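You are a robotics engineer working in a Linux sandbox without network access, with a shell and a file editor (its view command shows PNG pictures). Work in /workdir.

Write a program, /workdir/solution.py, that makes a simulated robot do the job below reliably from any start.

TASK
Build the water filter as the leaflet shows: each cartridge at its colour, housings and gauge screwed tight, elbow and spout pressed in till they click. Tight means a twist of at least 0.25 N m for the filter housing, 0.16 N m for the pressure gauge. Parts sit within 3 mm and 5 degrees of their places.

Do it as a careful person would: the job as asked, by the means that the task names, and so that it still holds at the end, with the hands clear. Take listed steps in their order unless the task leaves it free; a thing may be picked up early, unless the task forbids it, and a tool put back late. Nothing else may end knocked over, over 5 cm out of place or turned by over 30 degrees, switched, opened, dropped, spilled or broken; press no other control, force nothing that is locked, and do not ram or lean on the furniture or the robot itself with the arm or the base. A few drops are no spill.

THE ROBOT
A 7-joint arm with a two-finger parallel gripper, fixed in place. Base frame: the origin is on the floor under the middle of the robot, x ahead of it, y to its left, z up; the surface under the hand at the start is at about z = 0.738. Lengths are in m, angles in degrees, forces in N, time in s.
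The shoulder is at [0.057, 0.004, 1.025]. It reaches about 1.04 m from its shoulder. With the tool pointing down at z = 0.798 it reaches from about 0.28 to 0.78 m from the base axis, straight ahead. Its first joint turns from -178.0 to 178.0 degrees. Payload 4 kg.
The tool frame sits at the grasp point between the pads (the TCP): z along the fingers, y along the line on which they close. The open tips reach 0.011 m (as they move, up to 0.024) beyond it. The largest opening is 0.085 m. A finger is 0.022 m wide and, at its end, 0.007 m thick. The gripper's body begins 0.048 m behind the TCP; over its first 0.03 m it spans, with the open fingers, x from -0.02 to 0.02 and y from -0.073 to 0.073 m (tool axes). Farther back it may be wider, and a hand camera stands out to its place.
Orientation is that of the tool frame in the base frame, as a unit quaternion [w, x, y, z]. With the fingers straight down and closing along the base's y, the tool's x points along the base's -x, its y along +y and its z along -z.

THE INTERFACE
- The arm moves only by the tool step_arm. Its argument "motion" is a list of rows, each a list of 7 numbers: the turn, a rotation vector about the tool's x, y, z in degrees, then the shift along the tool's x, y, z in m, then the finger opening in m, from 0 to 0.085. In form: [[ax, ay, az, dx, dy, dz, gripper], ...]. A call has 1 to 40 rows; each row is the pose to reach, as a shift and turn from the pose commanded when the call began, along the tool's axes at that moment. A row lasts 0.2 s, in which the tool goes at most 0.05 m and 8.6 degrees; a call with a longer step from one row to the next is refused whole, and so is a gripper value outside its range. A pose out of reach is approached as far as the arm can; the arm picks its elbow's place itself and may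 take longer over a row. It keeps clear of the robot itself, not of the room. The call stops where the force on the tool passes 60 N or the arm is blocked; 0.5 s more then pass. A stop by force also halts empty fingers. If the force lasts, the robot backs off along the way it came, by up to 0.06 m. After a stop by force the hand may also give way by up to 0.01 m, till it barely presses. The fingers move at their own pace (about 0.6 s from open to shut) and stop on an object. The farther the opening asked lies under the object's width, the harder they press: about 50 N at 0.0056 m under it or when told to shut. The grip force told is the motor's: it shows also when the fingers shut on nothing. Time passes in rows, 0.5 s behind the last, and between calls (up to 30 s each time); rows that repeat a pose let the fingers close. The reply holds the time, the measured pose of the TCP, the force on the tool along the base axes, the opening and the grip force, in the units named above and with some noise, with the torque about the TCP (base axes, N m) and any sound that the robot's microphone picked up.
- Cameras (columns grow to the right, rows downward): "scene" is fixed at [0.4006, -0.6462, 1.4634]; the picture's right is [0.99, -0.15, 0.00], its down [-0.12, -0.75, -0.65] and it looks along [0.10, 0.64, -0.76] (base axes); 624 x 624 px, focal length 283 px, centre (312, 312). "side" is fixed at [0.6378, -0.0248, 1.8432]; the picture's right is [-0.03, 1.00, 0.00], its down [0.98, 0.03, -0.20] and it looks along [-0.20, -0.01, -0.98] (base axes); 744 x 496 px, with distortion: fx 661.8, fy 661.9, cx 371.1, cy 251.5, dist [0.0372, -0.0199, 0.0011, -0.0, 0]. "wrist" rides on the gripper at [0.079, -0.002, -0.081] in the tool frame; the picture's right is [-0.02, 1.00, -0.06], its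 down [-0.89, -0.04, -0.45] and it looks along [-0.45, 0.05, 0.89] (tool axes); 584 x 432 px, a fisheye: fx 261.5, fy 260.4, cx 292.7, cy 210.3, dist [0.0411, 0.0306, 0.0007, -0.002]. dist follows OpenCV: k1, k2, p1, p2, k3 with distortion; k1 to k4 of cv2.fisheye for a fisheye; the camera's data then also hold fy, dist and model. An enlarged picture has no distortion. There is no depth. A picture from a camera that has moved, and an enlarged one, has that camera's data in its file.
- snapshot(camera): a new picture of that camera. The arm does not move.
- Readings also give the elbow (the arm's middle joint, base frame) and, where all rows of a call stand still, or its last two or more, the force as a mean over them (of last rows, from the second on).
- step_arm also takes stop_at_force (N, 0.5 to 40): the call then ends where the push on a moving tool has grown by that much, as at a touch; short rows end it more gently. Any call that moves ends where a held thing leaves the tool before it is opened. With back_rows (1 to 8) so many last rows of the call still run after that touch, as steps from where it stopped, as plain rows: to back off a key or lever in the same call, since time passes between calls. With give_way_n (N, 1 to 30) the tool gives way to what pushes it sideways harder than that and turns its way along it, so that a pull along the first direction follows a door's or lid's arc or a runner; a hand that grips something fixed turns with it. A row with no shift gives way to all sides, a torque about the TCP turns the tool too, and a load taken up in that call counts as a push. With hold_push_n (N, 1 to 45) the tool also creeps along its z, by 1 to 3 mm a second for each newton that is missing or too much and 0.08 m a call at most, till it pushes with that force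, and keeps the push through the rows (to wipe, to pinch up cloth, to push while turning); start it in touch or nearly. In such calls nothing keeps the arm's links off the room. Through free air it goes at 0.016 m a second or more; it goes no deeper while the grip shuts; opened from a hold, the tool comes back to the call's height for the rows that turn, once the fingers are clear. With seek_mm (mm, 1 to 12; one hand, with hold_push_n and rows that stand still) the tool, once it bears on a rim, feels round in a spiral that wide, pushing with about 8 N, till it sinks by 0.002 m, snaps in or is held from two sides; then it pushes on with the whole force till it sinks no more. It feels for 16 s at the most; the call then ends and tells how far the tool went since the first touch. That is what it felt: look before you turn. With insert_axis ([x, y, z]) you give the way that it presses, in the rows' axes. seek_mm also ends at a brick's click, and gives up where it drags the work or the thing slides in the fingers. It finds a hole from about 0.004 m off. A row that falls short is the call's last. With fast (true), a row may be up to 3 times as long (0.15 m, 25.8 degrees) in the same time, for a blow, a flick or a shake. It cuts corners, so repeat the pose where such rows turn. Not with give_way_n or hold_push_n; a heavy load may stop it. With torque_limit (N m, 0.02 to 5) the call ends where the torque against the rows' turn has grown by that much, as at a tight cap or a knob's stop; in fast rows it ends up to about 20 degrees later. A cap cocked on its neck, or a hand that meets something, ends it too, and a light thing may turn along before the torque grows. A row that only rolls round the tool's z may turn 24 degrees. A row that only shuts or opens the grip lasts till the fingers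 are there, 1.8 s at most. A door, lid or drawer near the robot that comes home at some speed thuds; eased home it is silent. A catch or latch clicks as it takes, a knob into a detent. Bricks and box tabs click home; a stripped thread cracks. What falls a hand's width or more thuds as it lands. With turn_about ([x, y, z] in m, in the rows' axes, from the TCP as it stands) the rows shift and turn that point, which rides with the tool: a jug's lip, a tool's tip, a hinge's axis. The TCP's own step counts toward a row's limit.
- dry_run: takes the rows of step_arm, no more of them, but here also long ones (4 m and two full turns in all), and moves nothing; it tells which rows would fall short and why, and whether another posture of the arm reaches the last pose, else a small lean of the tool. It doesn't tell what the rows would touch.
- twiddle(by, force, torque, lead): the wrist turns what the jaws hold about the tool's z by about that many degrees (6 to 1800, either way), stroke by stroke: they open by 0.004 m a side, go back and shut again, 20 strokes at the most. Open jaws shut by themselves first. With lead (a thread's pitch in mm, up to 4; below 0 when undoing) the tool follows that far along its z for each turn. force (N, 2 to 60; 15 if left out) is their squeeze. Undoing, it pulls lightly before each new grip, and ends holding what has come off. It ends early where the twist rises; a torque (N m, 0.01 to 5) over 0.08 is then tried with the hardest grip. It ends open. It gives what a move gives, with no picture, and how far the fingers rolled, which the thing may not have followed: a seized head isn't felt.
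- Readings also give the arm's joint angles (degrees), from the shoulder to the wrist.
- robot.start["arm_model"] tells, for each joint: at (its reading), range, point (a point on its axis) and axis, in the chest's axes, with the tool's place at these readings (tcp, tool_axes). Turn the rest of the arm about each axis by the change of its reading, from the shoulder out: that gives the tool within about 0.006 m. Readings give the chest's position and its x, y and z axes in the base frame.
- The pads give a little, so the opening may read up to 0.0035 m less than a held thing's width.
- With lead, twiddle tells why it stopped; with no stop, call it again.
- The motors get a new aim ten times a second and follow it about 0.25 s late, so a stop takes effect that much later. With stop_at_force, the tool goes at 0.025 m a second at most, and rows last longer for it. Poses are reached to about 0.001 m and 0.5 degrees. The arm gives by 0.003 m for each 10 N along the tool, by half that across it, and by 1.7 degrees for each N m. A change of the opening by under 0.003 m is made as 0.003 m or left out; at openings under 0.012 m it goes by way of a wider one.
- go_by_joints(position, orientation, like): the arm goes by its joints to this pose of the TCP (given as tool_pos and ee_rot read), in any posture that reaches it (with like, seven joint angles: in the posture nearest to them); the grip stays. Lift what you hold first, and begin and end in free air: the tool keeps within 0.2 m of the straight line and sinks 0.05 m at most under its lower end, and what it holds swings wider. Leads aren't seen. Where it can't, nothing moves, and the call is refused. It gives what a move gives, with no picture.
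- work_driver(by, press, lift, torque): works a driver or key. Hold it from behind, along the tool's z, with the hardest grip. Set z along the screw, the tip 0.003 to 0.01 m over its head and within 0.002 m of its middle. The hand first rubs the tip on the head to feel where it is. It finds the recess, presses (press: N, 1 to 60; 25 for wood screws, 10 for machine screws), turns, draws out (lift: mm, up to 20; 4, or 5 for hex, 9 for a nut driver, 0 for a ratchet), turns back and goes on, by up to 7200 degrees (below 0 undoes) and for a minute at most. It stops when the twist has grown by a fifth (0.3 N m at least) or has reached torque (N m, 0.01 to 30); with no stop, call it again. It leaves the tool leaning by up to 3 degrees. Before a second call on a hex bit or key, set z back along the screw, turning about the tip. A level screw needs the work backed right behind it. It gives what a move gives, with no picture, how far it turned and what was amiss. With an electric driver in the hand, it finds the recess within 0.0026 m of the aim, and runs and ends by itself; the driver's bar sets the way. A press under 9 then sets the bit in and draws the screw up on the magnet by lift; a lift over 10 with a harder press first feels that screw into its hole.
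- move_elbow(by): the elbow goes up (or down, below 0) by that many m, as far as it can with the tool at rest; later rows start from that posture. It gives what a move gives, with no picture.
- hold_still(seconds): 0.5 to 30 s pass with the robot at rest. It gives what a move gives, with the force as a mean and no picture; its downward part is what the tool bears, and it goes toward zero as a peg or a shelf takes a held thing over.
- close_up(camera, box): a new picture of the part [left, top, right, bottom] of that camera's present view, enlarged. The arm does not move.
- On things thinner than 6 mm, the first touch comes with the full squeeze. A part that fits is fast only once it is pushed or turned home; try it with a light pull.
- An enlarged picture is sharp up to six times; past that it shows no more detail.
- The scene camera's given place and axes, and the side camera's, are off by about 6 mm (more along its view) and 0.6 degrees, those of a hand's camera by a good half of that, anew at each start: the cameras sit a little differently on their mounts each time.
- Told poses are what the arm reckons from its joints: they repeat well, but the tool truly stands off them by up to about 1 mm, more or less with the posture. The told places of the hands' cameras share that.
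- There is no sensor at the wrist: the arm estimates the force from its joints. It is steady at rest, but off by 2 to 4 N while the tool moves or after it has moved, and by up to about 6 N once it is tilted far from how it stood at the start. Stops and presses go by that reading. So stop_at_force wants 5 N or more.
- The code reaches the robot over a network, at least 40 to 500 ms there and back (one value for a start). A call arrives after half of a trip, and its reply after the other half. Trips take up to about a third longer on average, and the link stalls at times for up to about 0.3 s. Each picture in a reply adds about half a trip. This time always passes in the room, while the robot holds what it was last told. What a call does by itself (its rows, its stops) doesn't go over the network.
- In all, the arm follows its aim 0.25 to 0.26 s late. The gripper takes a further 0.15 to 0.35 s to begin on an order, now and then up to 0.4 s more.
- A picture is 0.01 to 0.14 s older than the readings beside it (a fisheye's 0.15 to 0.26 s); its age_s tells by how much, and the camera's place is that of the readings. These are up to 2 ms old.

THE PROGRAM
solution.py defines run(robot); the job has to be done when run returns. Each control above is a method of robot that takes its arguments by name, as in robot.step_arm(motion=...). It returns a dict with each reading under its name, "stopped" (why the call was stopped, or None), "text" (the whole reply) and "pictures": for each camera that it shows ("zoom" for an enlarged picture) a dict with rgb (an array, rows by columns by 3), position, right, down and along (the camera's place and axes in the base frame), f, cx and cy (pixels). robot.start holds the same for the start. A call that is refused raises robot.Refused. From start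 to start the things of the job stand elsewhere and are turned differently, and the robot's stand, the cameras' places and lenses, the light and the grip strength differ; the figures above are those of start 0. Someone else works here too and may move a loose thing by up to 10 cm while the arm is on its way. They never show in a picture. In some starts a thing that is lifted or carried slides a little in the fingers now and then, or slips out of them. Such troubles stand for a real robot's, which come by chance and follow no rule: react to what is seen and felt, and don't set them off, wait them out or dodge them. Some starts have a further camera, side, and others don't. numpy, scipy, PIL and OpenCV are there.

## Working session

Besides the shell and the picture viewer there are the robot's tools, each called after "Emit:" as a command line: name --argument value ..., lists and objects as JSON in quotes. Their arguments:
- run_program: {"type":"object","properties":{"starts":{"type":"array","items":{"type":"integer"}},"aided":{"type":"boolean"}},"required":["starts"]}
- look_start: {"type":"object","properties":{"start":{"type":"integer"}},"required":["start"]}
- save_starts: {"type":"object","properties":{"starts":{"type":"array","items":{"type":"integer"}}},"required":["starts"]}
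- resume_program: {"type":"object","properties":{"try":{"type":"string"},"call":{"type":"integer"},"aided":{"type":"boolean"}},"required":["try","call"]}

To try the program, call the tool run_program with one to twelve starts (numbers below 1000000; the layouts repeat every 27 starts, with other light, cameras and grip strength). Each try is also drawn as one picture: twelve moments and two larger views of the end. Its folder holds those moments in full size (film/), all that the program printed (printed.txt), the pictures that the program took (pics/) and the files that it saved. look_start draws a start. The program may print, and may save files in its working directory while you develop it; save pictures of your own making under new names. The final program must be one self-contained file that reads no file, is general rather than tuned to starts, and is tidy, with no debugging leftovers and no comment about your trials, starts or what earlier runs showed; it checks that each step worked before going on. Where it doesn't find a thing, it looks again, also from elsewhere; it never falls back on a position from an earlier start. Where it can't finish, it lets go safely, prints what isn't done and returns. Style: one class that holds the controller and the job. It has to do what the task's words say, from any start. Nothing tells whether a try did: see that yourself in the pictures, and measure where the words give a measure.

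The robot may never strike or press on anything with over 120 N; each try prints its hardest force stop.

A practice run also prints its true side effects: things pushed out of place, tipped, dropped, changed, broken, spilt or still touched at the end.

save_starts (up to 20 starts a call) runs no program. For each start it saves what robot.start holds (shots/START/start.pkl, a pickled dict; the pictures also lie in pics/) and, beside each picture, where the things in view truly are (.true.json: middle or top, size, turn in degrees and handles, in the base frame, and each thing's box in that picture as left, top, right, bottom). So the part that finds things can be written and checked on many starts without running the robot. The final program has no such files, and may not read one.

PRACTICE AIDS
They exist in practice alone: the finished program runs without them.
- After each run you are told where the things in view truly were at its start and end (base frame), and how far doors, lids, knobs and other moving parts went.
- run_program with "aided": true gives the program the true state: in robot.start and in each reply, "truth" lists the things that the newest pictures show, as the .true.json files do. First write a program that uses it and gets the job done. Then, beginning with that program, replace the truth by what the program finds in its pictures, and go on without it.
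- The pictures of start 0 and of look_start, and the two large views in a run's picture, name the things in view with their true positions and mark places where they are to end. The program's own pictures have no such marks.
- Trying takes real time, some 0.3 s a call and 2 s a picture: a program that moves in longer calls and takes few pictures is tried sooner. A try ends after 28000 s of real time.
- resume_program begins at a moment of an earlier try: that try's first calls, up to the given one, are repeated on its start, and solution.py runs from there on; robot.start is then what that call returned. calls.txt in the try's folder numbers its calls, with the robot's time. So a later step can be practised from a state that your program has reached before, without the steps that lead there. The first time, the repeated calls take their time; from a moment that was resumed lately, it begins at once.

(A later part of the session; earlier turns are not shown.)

```bash
cd /workdir && ls && wc -l src/* && cat mk
```

```text
data.py
dev
dv.py
ed.py
ev
lg
mk
mont.py
ov.py
pics
pr.sh
py
runs
shots
show.py
solution.py
src
start0
tr.py
  200 src/a_shapes.py
  340 src/b_vision.py
  234 src/c_plan.py
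  970 src/d_job.py
 1744 total
#!/bin/bash
# ./mk            -> final ; ./mk dev 'MAXSET=2;STOP="cartridge";SKIP=()'
cd /workdir; cat src/[a-d]_*.py > solution.py
if [ "$1" = dev ]; then cat dev/tail.py >> solution.py; echo "MAXSET=99;STOP=None;SKIP=()" >> solution.py; echo "$2" >> solution.py; fi
python -c "import ast;ast.parse(open('solution.py').read())"
```

```bash
cd /workdir && cat src/c_plan.py
```

```text
# ---------------------------------------------------------------------------------------------- reaching

UPPER_ARM, FOREARM, WRIST_TO_TCP = 0.4208, 0.3144, 0.3097
JOINT_LIMITS = np.array([(-93, 93), (-10, 120), (-65, 65), (14, 140), (-166, 166), (-112, 112), (-166, 166)])
LEVERS = np.array([3, 3, 2, 2, 1.5, 1.5, 0.5])  # roughly how far each joint moves the hand, one against the other
HAND_DOWN = turn(Y, 180)
STAND_OFF = 0.045  # how far the hand goes straight toward a grip and away from it
ROOMY = 0.03  # a distance from things that needs no further thought
BODY_RADIUS = 0.17  # nearer to the shoulder than this, the hand meets the robot itself
WORK_RADIUS = 0.85  # farther from it than this, there may be walls and things that aren't modelled


def pinch(leans, contact, past, width, bearings=None, across=Y, cost=0):
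    """A kind of grip, in the part's frame and in mm.

    The fingers close `across` the part at the point `contact`, where it has that `width`, and their tips reach `past`
    it. The hand may lean about the closing line, and stand at the `bearings` round the part's axis (None for any).
    """
    frame = turn(unit(np.cross(Y, across)), angle(Y, across))
    return [Record(frame=frame @ turn(Y, lean), contact=np.array(contact), past=past, width=width, bearings=bearings,
                   cost=cost) for lean in leans]


GRIPS = {
    "ring": [grip for tilt in (0, -25, 25)
             for grip in pinch([0], (0, 25.5, 2), 1.8, 7, across=turn(X, tilt)[:3, 1], cost=abs(tilt) / 5)],
    "cartridge": pinch(range(0, 91, 15), 85 * Z, 9, 37) + pinch((105, 120, 135), 50 * Z, 9, 37),
    "housing": pinch([0], 105 * Z, 12, 53.6) + pinch((20, 35, 45, 60, 75, 90), 92 * Z, 10, 53.6)
    + pinch((105, 120, 135), 55 * Z, 10, 53.6),
    "gauge": pinch((0, 180), 31 * Z, 5, 40) + pinch(range(15, 91, 15), 31 * Z, 7, 40)
    + pinch([120], 24 * Z, 6.5, 40) + pinch((135, 150), 21.5 * Z, 10.5, 40),
    "elbow": pinch(range(-30, 31, 15), (4, 0, 33), 8, 17.5, range(-22, 23, 11))
    + pinch([45], 11 * Z, 0, 17.5) + pinch([60], 14.5 * Z, 2.5, 17.5) + pinch((75, 90), 16.5 * Z, 5, 17.5)
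    + pinch(range(60, 136, 15), 22 * Z, 4, 17.5)
    + [grip for x in (-5, 0, 6) for grip in pinch((-9, 9, 171, 189), (x, 0, 22.3), 6, 44.6, [0], Z, cost=1.5)]
    + [grip for z in (29, 34.5, 40) for grip in pinch((-90, 90), (-11.5, 0, z), 6, 40.7, [0], X, cost=1.5)],
    "spout": pinch((0, 25), 124 * Z, 10, 9, (-90, 90)) + pinch([50], 95 * Z, 8, 9)
    + pinch([45], 38 * Z, 0, 18) + pinch([60], 40 * Z, 3, 18) + pinch((90, 120), 42 * Z, 5, 18),
}


def tool_pose(joints):
    a, b, c, d, e, f, g = joints
    return (shift(SHOULDER) @ turn(Z, a) @ turn(Y, b) @ turn(Z, -c) @ shift(UPPER_ARM * Z) @ turn(Y, d) @ turn(Z, -e)
            @ shift(FOREARM * Z) @ turn(Y, f) @ turn(Z, 180 - g) @ shift(WRIST_TO_TCP * Z))


def postures(tool):
    """Joint angles, with the elbow up or nearly so, that put the tool at a pose."""
    wrist = apply(tool, -WRIST_TO_TCP * Z) - SHOULDER
    span, along = norm(wrist), unit(wrist)
    if not 0.2 < span < UPPER_ARM + FOREARM:
        return []
    foot = (span ** 2 + UPPER_ARM ** 2 - FOREARM ** 2) / (2 * span)
    rise = np.sqrt(UPPER_ARM ** 2 - foot ** 2) * unit(Z - along * along[2])
    found = []
    for swivel in (0, -25, 25):
        elbow = foot * along + apply(turn(along, swivel), rise)
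        a, b, d = heading(elbow), angle(elbow, Z), angle(elbow, wrist - elbow)
        upper = turn(Z, a) @ turn(Y, b)
        c = heading(upper[:3, :3].T @ (wrist - elbow))
        hand = (upper @ turn(Z, c) @ turn(Y, d))[:3, :3].T @ tool[:3, :3]
        found += [(a, b, -c, d, -heading(side * hand[:, 2]), side * angle(hand[:, 2], Z), heading(side * hand[2]))
                  for side in (1, -1)]
    lowest, highest = JOINT_LIMITS.T
    return [joints for joints in np.array(found) if np.all((lowest < joints) & (joints < highest))]


def strain(joints):
    """How awkward a posture is: elbow swung aside, wrist twisted, joints near their limits."""
    margins = abs(JOINT_LIMITS - joints[:, None]).min(1)
    return abs(joints) @ (0, 0, 0.015, 0, 0.003, 0, 0.002) + np.exp(-margins / 8).sum()


def follow(joints, poses):
    """The postures that carry on from one through nearby poses, as far as there are any."""
    chain = [joints]
    for pose in poses:
        nearest = min(postures(pose), key=lambda other: norm(other - chain[-1]), default=None)
        if nearest is None or abs(nearest - chain[-1]).max() > 45:
            break
        chain.append(nearest)
    return chain[1:]


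def easiest_posture(poses):
    """The posture at the first pose from which the others are reached most easily, and its strain."""
    chains = [[joints, *follow(joints, poses[1:])] for joints in postures(poses[0])]
    return min(((chain[0], max(map(strain, chain))) for chain in chains if len(chain) == len(poses)),
               key=lambda option: option[1], default=(None, np.inf))


def raised(joints, height):
    """A posture like this one with the tool higher up; where the arm is too short for that, the shoulder lifts it."""
    if height <= 0:
        return joints
    straight_up = follow(joints, [shift(part * Z) @ tool_pose(joints) for part in (height / 2, height)])
    return straight_up[1] if len(straight_up) == 2 else raised(joints, height - 0.04) - (0, 3, 0, 0, 0, 0, 0)


def halfway(start, end):
    """A posture about midway between two, in which the wrist isn't stretched straight."""
    options = [start + share * (end - start) for share in (0.5, 0.35, 0.65)]
    return max(options, key=lambda joints: min(abs(joints[5]), 20))


def hops(start, end):
    """Cuts a move by the joints into pieces in which the tool neither dips nor swings wide."""
    track = np.array([tool_pose(joints)[:3, 3] for joints in np.linspace(start, end, 9)])
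    dip = track[[0, -1], 2].min() - track[:, 2].min()
    if dip < 0.02 and norm(track - np.linspace(track[0], track[-1], 9)).max() < 0.13:
        return [end]
    return hops(start, halfway(start, end)) + hops(halfway(start, end), end)


def waypoints(start, goal):
    """Postures that a path may lead through, each with a toll: drawn in, over the ends, and scattered round them."""
    middle, dice = halfway(start, goal), np.random.default_rng(0)
    points = [(np.r_[middle[0], shoulder, 0, 100, middle[4:]], 100 - shoulder) for shoulder in (32, 12)]
    for end in (start, goal):
        points += [(raised(end, height), 100 * height) for height in (0.05, 0.1, 0.16, 0.23, 0.32)]
        points += [(joints, 30) for joints in follow(end, [tool_pose(end) @ shift(-0.06 * Z)])]
        points += [((end + spread * dice.normal((0, -1, 0, 0, 0, 0, 0))).clip(*JOINT_LIMITS.T), 150)
                   for spread in np.geomspace(2, 30, 25)]
    return points


def find_path(start, goal, is_clear):
    """The legs of the shortest chain of postures that are all clear, or None; a leg is tested only when wanted."""
    passable = [(joints, toll) for joints, toll in waypoints(start, goal) if is_clear(joints, joints)]
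    nodes, tolls = map(np.array, zip((start, 1), (goal, 1), *passable))
    lengths = norm((nodes - nodes[:, None]) * LEVERS / 3) + tolls
    while True:
        before, chain = dijkstra(lengths, indices=0, return_predecessors=True)[1], [1]
        if before[1] < 0:
            return None
        while chain[0]:
            chain.insert(0, before[chain[0]])
        blocked = next(((a, b) for a, b in zip(chain, chain[1:]) if not is_clear(nodes[a], nodes[b])), None)
        if blocked is None:
            return list(zip(nodes[chain], nodes[chain[1:]]))
        lengths[blocked] = np.inf


def outreach(spheres, poses):
    """How near to the shoulder's upright axis the spheres get, and how far from it."""
    radii = np.array([norm((apply(pose, spheres[:, :3]) - SHOULDER)[:, :2]) for pose in poses])
    return (radii - spheres[:, 3]).min(), (radii + spheres[:, 3]).max()


def pad_points(gap):
    """Points on both finger pads, in the tool frame."""
    ys = [side * (gap / 2 / MM + depth) for side in (1, -1) for depth in (0, 7.5)]
    return box((-11, -5.5, 0, 5.5, 11), ys, tip_reach(gap) / MM - np.arange(0, 38, 6)) * MM


def hand_spheres(gap, camera):
    """The hand, its camera and the wrist as rows of x, y, z and radius in the tool frame."""
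    half, tip = gap / 2 / MM, tip_reach(gap) / MM
    joint = (half + 26, tip - 50)
    links = [(8, np.linspace((half + 6, tip - 34), joint, 3)), (8, np.linspace(joint, (61, -75), 5)),
             (8, np.linspace((62, -85), (35, -90), 3)), (14, np.linspace((half + 8, tip - 46), (13, -80), 4))]
    fingers = [(front * x, side * y, z, 8) for x, line in links for y, z in line
               for front in (1, -1) for side in (1, -1)]
    body = [(0, 15, -78, 24), (0, -15, -78, 24), (0, 0, -112, 44), (0, 0, -140, 46), (0, 0, -310, 60),
            *[(0, 0, z, 52) for z in range(-175, -300, -30)], *[(68, y, -147, 24) for y in (-30, 0, 30)],
            (55, 0, -110, 22), (*camera / MM, 30)]
    backs = [(*point, 0) for point in box((-7, 0, 7), (-half - 12.5, half + 12.5), tip - np.arange(9, 30, 6))]
    return np.vstack([np.pad(pad_points(gap), ((0, 0), (0, 1))), np.array(backs + fingers + body) * MM])


def clearances(spheres, poses, obstacles, table):
    """The least distance of the spheres, at each pose (columns), from the table and each obstacle (rows)."""
    points = np.array([apply(pose, spheres[:, :3]) for pose in poses])
    radii = np.broadcast_to(spheres[:, 3], points.shape[:2])
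    rows = [(points[..., 2] - radii - table).min(1)]
    for thing in obstacles:
        room = (abs(apply(inverse(thing.pose), points) - thing.shape.middle) - thing.shape.half).max(-1) - radii
        near = room < ROOMY
        if near.any():
            room[near] = distance_to(thing, points[near]) - radii[near]
        rows.append(room.min(1))
    return np.minimum(rows, ROOMY)


def crowding(spheres, poses, obstacles, table):
    """A cost that grows as the spheres come near things and is infinite where they touch."""
    room = clearances(spheres, poses, obstacles, table).min(1)
    return np.inf if room.min() < 0.3 * MM else 2 * np.exp(-room[1:] / 0.005).sum()


def grips_on(part, table):
    """All ways to take the part, each with the tool's pose in the part's frame."""
    upward = heading(part.pose[2, :3])
    for (index, style), roll in product(enumerate(GRIPS[part.kind]), (0, 180)):
        width = style.width * MM * part.scale
        for bearing in style.bearings or upward + np.arange(0, 360, 15):
            local = (turn(Z, bearing) @ shift(style.contact * MM * part.scale) @ style.frame @ HAND_DOWN @ turn(Z, roll)
                     @ shift((style.past * MM - tip_reach(width)) * Z))
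            tool = part.pose @ local
            askew = abs(tool[2, 1]) - 0.4 * (part.kind == "ring")
            if tool[2, 2] < -0.2 and askew < 0.3:
                too_deep = max(0, table + 0.8 * MM - apply(tool, pad_points(width))[:, 2].min()) / -tool[2, 2]
                if too_deep < 4 * MM:
                    yield Record(local=local @ shift(-too_deep * Z), width=width, family=(index, roll),
                                 cost=style.cost + too_deep / 0.005 + 4 * (askew > 0.2))


def regrip_strain(part):
    """How awkward it is to come at a lying part slantwise over its head."""
    over = shift(middle_of(part)) @ turn(Z, heading(part.pose[:, 2])) @ turn(Y, 45) @ shift(0.08 * Z) @ HAND_DOWN
    return min(3, *(easiest_posture([over @ turn(Z, roll)])[1] for roll in (0, 180)))


def way_out(tool, part):
    """Where the opened hand draws back to; fingers under an elbow's barb go level, lest they lift it out again."""
    back = -tool[:3, 2]
    if part and part.kind == "elbow" and part.pose[2, 2] > 0.9 and back[2] < 0.8:
        back = unit(back * (1, 1, 0))
    return shift(STAND_OFF * back) @ tool


def hides_own_foot(part, eye):
    """Whether, from an eye in the part's frame, its foot lies behind the rest of it."""
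    if part.kind == "spout":
        return angle(eye[:2], -Y[:2]) < 25
    return part.kind in ("cartridge", "housing") and norm(eye[:2]) < 0.055


def slant(tool):
    """A cost for the tool's lean from straight down."""
    return (angle(tool[:3, 2], -Z) / 60) ** 2
```

```bash
cd /workdir && sed -n 1,480p src/d_job.py
```

```text
# ---------------------------------------------------------------------------------------------- the job

# Heights of a part's foot over the table, in nominal mm: where it first comes to rest in its seat, and when home.
SEATED = {"ring": (34, 34), "cartridge": (34, 34), "housing": (49.7, 37.2), "gauge": (44.3, 39.7),
          "elbow": (37.6, 35.5), "spout": (35.1, 33.1)}
STEMS = {"gauge": 13, "elbow": 15.5, "spout": 18}
TWIST = {"housing": (0.42, 0.58), "gauge": (0.29, 0.44)}  # N m: the least that is accepted, and what is aimed for
SEEN, SURE = 0.4, 0.55  # agreement of outline and picture from which a thing counts as seen, and as beyond doubt


class FilterBuilder:
    """Controls the arm and builds the filter. A step that goes wrong raises RuntimeError and is begun anew."""

    def __init__(self, robot):
        self.robot = robot
        self.reading = robot.start
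        self.aim = self.tool
        self.opening = 0.085
        self.sounds = ""
        self.mount = np.eye(4)
        self.lens = make_view(robot.start["pictures"]["wrist"], self.tool, self.gap, self.mount)
        self.camera = inverse(self.tool) @ self.lens.pose
        self.table = 0.738
        self.base = None
        self.things = []
        self.held = None
        self.last_held_at = None
        self.mirages = []
        self.grip_family = None
        self.failed_grips = []
        self.waits = []
        self.surveys = 0
        self.table_area = None
        self.seats = [Record(kind=kind, at=at, part=None, colour=None) for kind in PARTS
                      for at in ([PORTS[kind]] if kind in PORTS else sorted(BOSSES, key=lambda at: abs(at[0])))]

    # ------------------------------------------------------------------ the arm

    @property
    def tool(self):
        pose = shift(self.reading["tool_pos"])
        pose[:3, :3] = Rotation.from_quat(np.roll(self.reading["ee_rot"], -1)).as_matrix()
        return pose

    @property
    def joints(self):
        return np.array(self.reading["joint angles"])

    @property
    def gap(self):
        return self.reading["finger_gap"]

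    def step(self, rows, **options):
        """Runs rows of turn and shift at the present opening; tells whether they were stopped."""
        reply = self.robot.step_arm(motion=[[*map(float, row), float(self.opening)] for row in rows], **options)
        self.note(reply, self.aim @ shift(rows[-1][3:]) @ turn(rows[-1][:3], 1))
        return reply["stopped"] is not None

    def note(self, reply, aim):
        """Takes in a reply, and keeps track of the commanded pose from which the next rows count."""
        self.reading = reply
        self.aim = self.tool if reply["stopped"] else aim
        self.sounds += str(reply.get("heard") or "")
        if self.held:
            self.last_held_at = np.r_[self.tool[:2, 3], self.table + 0.03]
            if self.gap < 0.4 * self.held.width or "left the tool" in str(reply["stopped"]):
                kind, self.held = self.held.kind, None
                raise RuntimeError(f"the {kind} slipped out of the fingers")

    def pause(self):
        self.note(self.robot.hold_still(seconds=0.5), self.aim)

    def set_fingers(self, opening):
        self.opening = min(opening, 0.085)
        self.step([np.zeros(6)])

    def way_to(self, target):
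        step = inverse(self.aim) @ target
        return np.r_[rotation_vector(step), step[:3, 3]]

    def short_of(self, target):
        """How far the tool has yet to go along its axis to a pose."""
        return (inverse(self.tool) @ target)[2, 3]

    def move(self, target, pace=0.02, **options):
        """Goes straight to a pose."""
        way = self.way_to(target)
        count = int(max(norm(way[:3]) / 8, norm(way[3:]) / pace)) + 1
        if self.step(np.linspace(0, way, count + 1)[1:], **options):
            raise RuntimeError(f"a move was stopped: {self.reading['stopped']}")
        lag = self.way_to(self.tool)
        if norm(self.reading["force"]) < 7 and (norm(lag[:3]) > 0.9 or norm(lag[3:]) > 1.4 * MM):
            self.aim = self.tool

    def align(self, target):
        """Goes straight to a pose and corrects what is left over."""
        for _ in range(3):
            way = self.way_to(target)
            if norm(way[:3]) > 0.2 or norm(way[3:]) > 0.2 * MM:
                self.move(target)

    def feel(self, target, again=True):
        """Goes straight to a pose, the last bit slowly; tells whether a touch stopped it.

        The jolt of setting off can pass for a touch, so a stop right at the beginning has to come twice.
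        """
        way, start = self.way_to(target), self.tool[:3, 3]
        length = norm(way[3:])
        left = np.r_[np.arange(0, 6 * MM, MM), np.arange(6 * MM, 0.17, 5 * MM)]
        touched = self.step(np.outer(1 - left[left < length][::-1] / length, way), stop_at_force=8)
        return self.feel(target, False) if touched and again and norm(self.tool[:3, 3] - start) < MM else touched

    def swing(self, joints, halvings=4):
        """Goes to a posture by the joints; a refused way is cut in halves, and its smallest pieces go straight."""
        pose = tool_pose(joints)
        position, orientation = pose[:3, 3].tolist(), np.roll(Rotation.from_matrix(pose[:3, :3]).as_quat(), 1).tolist()
        try:
            self.note(self.robot.go_by_joints(position=position, orientation=orientation, like=joints.tolist()), pose)
        except self.robot.Refused:
            if halvings:
                self.swing(halfway(self.joints, joints), halvings - 1)
                self.swing(joints, halvings - 1)
            else:
                self.move(pose)
        if self.reading["stopped"]:
            raise RuntimeError(f"a move was stopped: {self.reading['stopped']}")

    def obstacles(self, but=None):
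        """All known things, leaving out one and, with a ring that lies on it, the rest."""
        support = "rest" if but and self.lies_on_rest(but) else None
        return [thing for thing in (self.base, *self.things) if thing and thing is not but and thing.kind != support]

    def lies_on_rest(self, thing):
        return thing.kind == "ring" and thing.pose[2, 3] > self.table + 0.01

    def hand(self, gap):
        return hand_spheres(gap, self.camera[:3, 3])

    def loaded_hand(self):
        load = [np.pad(apply(self.held.pose, self.held.shape.skin), ((0, 0), (0, 1)))] if self.held else []
        return np.vstack([self.hand(self.gap), *load])

    def route(self, goal):
        """The postures along a low path that keeps hand and load well clear, or failing that just clear."""
        spheres, ends = self.loaded_hand(), [tool_pose(self.joints), tool_pose(goal)]
        end_room = clearances(spheres, ends, self.obstacles(), self.table).min(0) - 2 * MM
        inmost, outmost = outreach(spheres, ends)

        @lru_cache(maxsize=None)
        def room_and_need(first, last):
            count = int(max(abs(np.subtract(last, first)) * LEVERS) / 4) + 2
            poses = np.array([tool_pose(joints) for joints in np.linspace(first, last, count)])
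            near, far = outreach(spheres, poses)
            if near < min(BODY_RADIUS, inmost - 0.03) or far > max(WORK_RADIUS, outmost + 0.03):
                return -np.inf, 0
            need = np.min([room + 0.1 * norm((poses - end)[:, :3, 3]) for room, end in zip(end_room, ends)], axis=0)
            return clearances(spheres, poses, self.obstacles(), self.table).min(0), np.minimum(need, 0.025)

        def is_clear(caution, first, last):
            room, need = room_and_need(tuple(first), tuple(last))
            return np.all(room >= np.minimum(need, caution * need))

        paths = (find_path(self.joints, goal, partial(is_clear, caution)) for caution in (0.9, 0.5, 0.15))
        legs = next(filter(None, paths), None)
        if legs is None:
            raise RuntimeError("there is no clear path")
        return [joints for leg in legs for joints in hops(*leg)]

    def travel(self, goal):
        """Goes to a posture round all obstacles."""
        for joints in self.route(goal):
            self.swing(joints)

    # ------------------------------------------------------------------ looking

    def picture(self, points=None, of_load=False):
        """A view from where the hand is: all of it, or enlarged round some points."""
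        self.pause()
        if points is None:
            reply = self.robot.snapshot(camera="wrist")
        else:
            lens = changed(self.lens, pose=self.tool @ self.camera @ self.mount)
            size, scale = np.array(lens.free.shape[::-1]), pixel_size(lens, points.mean(0))
            pixels = project(lens, points).clip(0, size)
            half = np.clip(max(np.ptp(pixels, axis=0).max() / 2 + 0.02 / scale, 0.055 / scale), 48, 190)
            centre = np.clip((pixels.min(0) + pixels.max(0)) / 2, half, size - half)
            reply = self.robot.close_up(camera="wrist", box=np.r_[centre - half, centre + half].astype(int).tolist())
        picture, = reply["pictures"].values()
        return make_view(picture, self.tool, self.gap, self.mount, None if of_load else self.held)

    def viewpoint(self, target, bearing, lean, distance, roll=0):
        """The tool's pose that looks at a point past the fingers; the bearing counts from straight outward."""
        sight = turn(Z, heading(target - SHOULDER)) @ turn(turn(Z, bearing)[:3, 1], -lean) @ turn(Z, 180 + roll)
        return shift(target) @ sight @ HAND_DOWN @ shift(-distance * Z) @ turn(Y, 10) @ shift(-self.camera[:3, 3])

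    def look_round(self, thing, count=2):
        """Enlarged views of a thing from clearly different sides, where least hides it."""
        target, others, views = middle_of(thing), self.obstacles(but=thing), []
        points = apply(thing.pose, thing.shape.skin)
        options = []
        for bearing, lean, distance in product(range(0, 360, 45), (18, 35, 48), (0.26, 0.36)):
            tool = self.viewpoint(target, bearing, lean, distance)
            joints, cost = easiest_posture([tool])
            if cost < np.inf and clearances(self.loaded_hand(), [tool], [thing, *others], self.table).min() >= ROOMY:
                eye = apply(tool, self.camera[:3, 3])
                cost += 4 * np.mean(is_hidden(points[::7], eye, others)) + 5 * distance + lean / 60
                options.append((cost, joints, eye))
        while options and len(views) < count:
            _, joints, eye = min(options, key=lambda option: option[0] + abs(option[1] - self.joints).max() / 150)
            if self.attempt(self.travel, joints):
                views.append(self.picture(points))
            options = [option for option in options if angle(option[2] - target, eye - target) > 32]
        if not views:
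            raise RuntimeError(f"there is no place to look at the {thing.kind} from")
        return views

    def sweep(self, radius, lean, bearings):
        """Wide views along an arc high over the table.

        After a setback there are also enlarged ones of where a part may have fallen, and after more, of all below.
        """
        views = []
        for bearing in bearings:
            eye = shift((*SHOULDER[:2], self.table + 0.45)) @ turn(Z, bearing) @ shift(radius * X)
            joints, cost = easiest_posture([eye @ turn(Y, -lean) @ turn(X, 180) @ shift(-self.camera[:3, 3])])
            if cost < np.inf:
                self.travel(joints)
                views.append(self.picture())
                below = eye[:3, 3] - 0.42 * Z
                if self.failed_grips and self.last_held_at is not None and norm(self.last_held_at - below) < 0.3:
                    views.append(self.picture(self.last_held_at + 0.17 * CIRCLE))
                elif len(self.failed_grips) > 1:
                    views.append(self.picture(below + 0.17 * CIRCLE))
        return views

    def find_base(self, offset=0):
        """Finds the base, looking from further places if need be; gives the views."""
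        views = []
        for radius, bearings in ((0.55, (40, 5, -30)), (0.66, (-20, 20, 60)), (0.47, (60, 20, -20))):
            views += self.sweep(radius, 15, np.add(bearings, offset))
            chart = make_map(views, (0.1, -0.6), (1.0, 0.8), 0.006)
            models = [self.base] if self.base else [make_thing("base", shift(self.table * Z), scale)
                                                    for scale in (0.92, 0.95, 0.98, 1.01, 1.04, 1.07)]
            fits = [fit(views, guess, (10, 10, 8, 0.3, 0.3, 5), (12, 8, 6, 4, 3, 2), calibrate=not self.base)
                    for model in models for guess in propose(chart, model, 2)]
            best = max(fits, key=lambda base: base.score, default=None)
            if best and best.score > 0.5:
                self.base = best
                return views
        raise RuntimeError("the base isn't in sight")

    def calibrate(self, views):
        """Measures the kit's scale, the table's height and the camera's seat on the empty base."""
        self.base = fit(views, self.base, (10, 10, 10, 0.1, 0.1, 3), (12, 8, 6, 4, 2, 1.5, 1), calibrate=True)
        self.table = self.base.pose[2, 3]
        self.mount = self.mount @ self.base.mount
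        for view in views:
            view.pose = view.pose @ self.base.mount

    def study_base(self, wide_views):
        """Calibrates on close views of the base and reads the colour of each cartridge's place."""
        views = []
        for stand in ((0, 28, 0.42, 0), (70, 30, 0.3, -20), (0, 5, 0.28, -100), (0, 12, 0.36, 150), (-70, 30, 0.3, 30)):
            tool = self.viewpoint(middle_of(self.base), *stand)
            joints, cost = easiest_posture([tool])
            if cost < np.inf and clearances(self.hand(self.gap), [tool], self.obstacles(), self.table).min() >= ROOMY:
                self.travel(joints)
                views.append(self.picture(apply(self.base.pose, self.base.shape.cloud)))
        self.calibrate(views + wide_views)
        for seat in self.open_seats("cartridge"):
            label = box((-10, 0, 10), (-2, 2), (0,)) + LABELS[BOSSES.index(seat.at)]
            seat.colour = colour_at(views, apply(self.base.pose, label * MM * self.base.scale))

    def survey(self):
        """Looks over the whole table, from other places each time, and finds all that is on it."""
        self.set_fingers(0.085)
        offset = (0, 8, -8, 4, -4)[self.surveys % 5]
        self.surveys += 1
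        views = self.find_base(offset)
        bearing = heading(middle_of(self.base) - SHOULDER) + offset
        views += self.sweep(0.70, 22, bearing + np.array([-45, -25, -5, 15, 35]))
        views += self.sweep(0.45, 12, bearing + np.array([40, 10, -20, -50]))
        if self.table_area is None:
            self.calibrate(views)
            self.take_stock(views, ("leaflet",))
            self.study_base(views)
        self.take_stock(views, ("leaflet", "block", "housing", "cartridge", "ring", "elbow", "spout", "gauge"))

    def depth_in_area(self, point):
        """How far a point lies inside the piece of the table that the kit was laid out on."""
        if self.table_area is None:
            return 0
        return cv2.pointPolygonTest(self.table_area, tuple(map(float, point[:2])), True)

    def take_stock(self, views, kinds):
        """Finds, of each kind, as many things as aren't mounted yet."""
        charts = {cell: make_map(views, (0.05, -0.7), (1.15, 0.95), cell) for cell in (0.003, 0.006)}
        known, self.things = self.things, self.things_of("rest")
        for kind in kinds:
            count = len(self.open_seats(kind)) if kind in PARTS else 1
            if count:
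                chart = charts[0.006 if kind == "leaflet" else 0.003]
                self.things += self.find(kind, count, chart, self.obstacles(), known)
            if kind == "ring":
                self.note_layout()
        for cartridge in self.things_of("cartridge"):
            cartridge.colour = colour_of(best_views(views, cartridge, self.obstacles(but=cartridge), 3), cartridge)

    def note_layout(self):
        """The seal rest lies under the row of rings, and between the things that are clearly seen there is table."""
        spots = np.array([middle_of(ring) for ring in self.things if self.lies_on_rest(ring)])
        if len(spots) == PARTS["ring"] and not self.things_of("rest"):
            along = np.linalg.svd(spots - spots.mean(0))[2][0]
            pose = shift((*spots.mean(0)[:2], self.table)) @ turn(Z, heading(along))
            self.things.append(make_thing("rest", pose, self.base.scale))
        if self.table_area is None:
            seen = [self.base, *(thing for thing in self.things if thing.score > SEEN)]
            corners = np.vstack([apply(thing.pose, thing.shape.cloud) for thing in seen])
            self.table_area = cv2.convexHull(corners[:, :2].astype(np.float32))

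    @property
    def next_kind(self):
        return next((seat.kind for seat in self.seats if seat.part is None), None)

    def things_of(self, kind):
        return [thing for thing in self.things if thing.kind == kind]

    def open_seats(self, kind):
        return [seat for seat in self.seats if seat.kind == kind and seat.part is None]

    def spot_on(self, holder, at, height):
        """The upright pose at nominal coordinates on the base or the block."""
        return holder.pose @ shift(np.array([*at, height]) * MM * holder.scale)

    def usual_guesses(self, kind, chart, others):
        """Where a thing of this kind may be: on the table or the rest, in a hole of the block or in its seat."""
        scale, count = self.base.scale, 8 if chart.size.max() > 200 else 3
        floors = (0, REST_TOP) if kind == "ring" else (0,)
        lying = [guess for attitude, floor in product(attitudes(kind), floors)
                 for guess in propose(chart, resting(kind, attitude, self.table + floor * MM, scale), count, others)]
        holes = [self.spot_on(block, at, BLOCK_TOP - STEMS[kind])
                 for block in self.things_of("block") for at in BLOCK_HOLES if kind in STEMS]
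        if kind == self.next_kind:
            holes += [self.spot_on(self.base, seat.at, z) for seat in self.open_seats(kind) for z in set(SEATED[kind])]
        low, high = chart.low, chart.low + chart.size * chart.cell
        tilt = {"ring": 8, "spout": 3}.get(kind, 1.5)
        return lying + [changed(make_thing(kind, hole @ turn(Z, yaw) @ turn(X, 3 * (kind == "spout")), scale),
                                slack=(3, 3, 2, tilt, tilt, 10), hint=0.4 if kind == "gauge" else 0.6)
                        for hole in holes if np.all((low < hole[:2, 3]) & (hole[:2, 3] < high))
                        for yaw in range(0, 360, 360 if kind in ROUND else 15)]

    def odd_guesses(self, kind, views, others, spot, reach):
        """Where round a spot a thing may be that has fallen onto or against another."""
        chart = make_map(views, spot - reach - 0.08, spot + reach + 0.08, 0.002 if reach < 0.25 else 0.003)
        scale, guesses = self.base.scale, []
        models = [resting(kind, attitude, self.table + floor * MM * scale, scale)
                  for attitude, floor in product(odd_attitudes(kind), (0, REST_TOP, PLATE_TOP, PORT_TOP))]
        for guess in sorted((guess for model in models for guess in propose(chart, model, 6, others)),
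                            key=lambda guess: 0.1 * norm(middle_of(guess) - spot) / reach - guess.hint):
            neighbours = sum(norm(middle_of(guess) - middle_of(other)) < reach / 7 for other in guesses)
            if len(guesses) < 40 and neighbours < 4:
                guesses.append(guess)
        guesses += [make_thing(kind, self.spot_on(self.base, seat.at, 45) @ turn(axis, 20), scale)
                    for seat in self.open_seats(kind) for axis in CIRCLE[::8]]
        return [changed(guess, slack=(5, 5, 8, 10, 10, 10)) for guess in guesses]

    def find(self, kind, count, chart, others, known, near=None):
        """The most credible things of a kind on a map; odd poses count only where they fit clearly better."""
        def best_of(guesses, others):
            for guess, (mirage_kind, place) in product(guesses, self.mirages):
                guess.hint *= 0.5 if mirage_kind == kind and norm(middle_of(guess) - place) < 0.02 else 1
            guesses = [changed(guess, hint=guess.hint * min(1, 1.3 + 3 * self.depth_in_area(middle_of(guess))))
                       for guess in guesses if self.depth_in_area(middle_of(guess)) > -0.3
                       and (near is None or norm(middle_of(guess) - near) < 0.04)]
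            filled = [seat for seat in self.seats if seat.kind == kind and seat.part is not None]
            return [thing for thing in settle(chart.views, guesses, others)
                    if all(self.offset_from(seat, thing).aside > 12 for seat in filled)]

        again = [changed(thing) for thing in known if thing.kind == kind]
        found = best_of(again + self.usual_guesses(kind, chart, others), others)[:count]
        limit = 0.72 if kind == "ring" else SURE
        sure = [thing for thing in found if thing.score > limit]
        spot, reach = (self.last_held_at, 0.08 + 0.08 * len(self.failed_grips)) if near is None else (near, 0.04)
        if len(sure) == count or kind != self.next_kind or spot is None:
            return found
        doubtful = [thing for thing in found if thing.score <= limit]
        odd = best_of(self.odd_guesses(kind, chart.views, others + sure, spot, reach), others + sure)
        rivals = sorted(doubtful + [changed(thing, score=thing.score - 0.08) for thing in odd],
                        key=lambda thing: doubt(thing) / (1 + norm(middle_of(thing) - spot)))
        return distinct(sure + rivals)[:count]

    def examine(self, part):
        """Measures a part anew from two sides."""
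        views, middle = self.look_round(part), middle_of(part)
        chart = make_map(views, middle - 0.12, middle + 0.12, 0.002)
        found = self.find(part.kind, 1, chart, self.obstacles(but=part), [part], middle)
        if not found or found[0].score < SEEN:
            self.mirages.append((part.kind, middle))
            raise RuntimeError(f"the {part.kind} isn't where it was seen")
        part.pose, part.score, part.colour = found[0].pose, found[0].score, colour_of(views, found[0])
        if part.kind == "cartridge" and part.pose[2, 2] < 0.2 and part.pose[:3, 2] @ (middle - SHOULDER) > 0:
            part.pose = part.pose @ shift(2 * part.shape.middle) @ turn(Y, 180)

    def glance(self, thing, slack, reaches=(5, 3, 2, 1.5), least=SEEN):
        """Fits a thing to one view from where the hand is, and takes over the pose if it fits well enough."""
        corners = apply(thing.pose, thing.shape.cloud)
        fitted = fit([self.picture(corners)], thing, slack, reaches, self.obstacles(but=thing))
        if fitted.score > least:
            thing.pose, thing.score = fitted.pose, fitted.score
        drift = norm(apply(fitted.pose, thing.shape.cloud) - corners).max()
        return Record(seen=fitted.score > least, in_view=fitted.points_in_view > 80,
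                      unmoved=fitted.score > 0.33 and drift < 3 * MM)

    def glance_at_base(self):
        return self.glance(self.base, (4, 4, 0.7, 0.1, 0.1, 2), (10, 7, 5, 3, 2, 1.5, 1), SURE)

    def check_base(self):
        """Corrects the base's pose, from other places if it doesn't show well from here."""
        base = self.glance_at_base()
        if base.in_view and not base.seen:
            self.find_base()

    def base_has_moved(self):
        """Corrects the base's pose; tells whether its place is in view without it."""
        base = self.glance_at_base()
        return base.in_view and not (base.seen or base.unmoved)

    def load(self):
        """The held part, posed in the room."""
        return changed(self.held, pose=self.tool @ self.held.pose)

    def measure_load(self):
        """Sees how the held part sits between the fingers, where it may have slid or swivelled.

        One view tells little about depth, so a small shift along the line of sight is hardly believed.
        """
        load, pads = self.load(), self.tool @ shift((tip_reach(self.gap) - 0.009) * Z)
        views, others = [self.picture(apply(load.pose, load.shape.skin), of_load=True)], self.obstacles()
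        axis = X if load.kind == "ring" else Y

        def slip(thing):
            return inverse(pads) @ thing.pose @ inverse(load.pose) @ pads

        def merit(thing):
            return thing.score - 0.004 * (norm(slip(thing)[:3, 3]) / MM + norm(rotation_vector(slip(thing))))

        def loose_fits(guesses, reaches):
            fits = [fit(views, guess, (4, 0.7, 4, 1 + 7 * axis[0], 8, 5), reaches, others, pads) for guess in guesses]
            return sorted(fits, key=merit, reverse=True)

        best = fit(views, load, (0.8, 0.7, 0.7, 0.8, 2, 3), (4, 3, 2, 1.5, 1), others, pads)
        if best.score < 0.75:
            guesses = [changed(load, pose=pads @ turn(axis, swivel) @ shift(slide * MM) @ inverse(pads) @ load.pose)
                       for slide, swivel in product(box((-12, -5, 0, 5, 12), [0], (0, 10)), (0, -10, 10, -25, 25))]
            slid = loose_fits(loose_fits(guesses, (7, 5, 3, 2))[:8], (4, 3, 2, 1.5, 1))[0]
            way, sight = pads[:3, :3] @ slip(slid)[:3, 3], unit((pads - views[0].pose)[:3, 3])
            if merit(slid) > best.score + 0.1:
                best = changed(slid, pose=shift(-0.7 * (norm(way) < 7 * MM) * (way @ sight) * sight) @ slid.pose)
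        if best.score > 0.3:
            self.held.pose = inverse(self.tool) @ best.pose

    # ------------------------------------------------------------------ choosing grips and places

    def free_spots(self):
        """A few places on the table with much room round them."""
        grid = box(np.arange(0.2, 0.8, 0.02), np.arange(-0.6, 0.8, 0.02), [self.table + 0.015])
        spots = np.array([spot for spot in grid if self.depth_in_area(spot) > 0.04])
        room = np.min([distance_to(thing, spots) for thing in self.obstacles()], axis=0)
        merit = np.minimum(room, 0.13) - 0.3 * abs(norm((spots - SHOULDER)[:, :2]) - 0.58)
        chosen = []
        for index in np.argsort(-merit):
            if all(norm(spots[index] - other) > 0.12 for other, _ in chosen) and len(chosen) < 3:
                chosen.append((spots[index], room[index]))
        return chosen

    def seat_berth(self, seat):
        """A berth says where a part is put down, how high a rim stands there, and from how high it is lowered.
```

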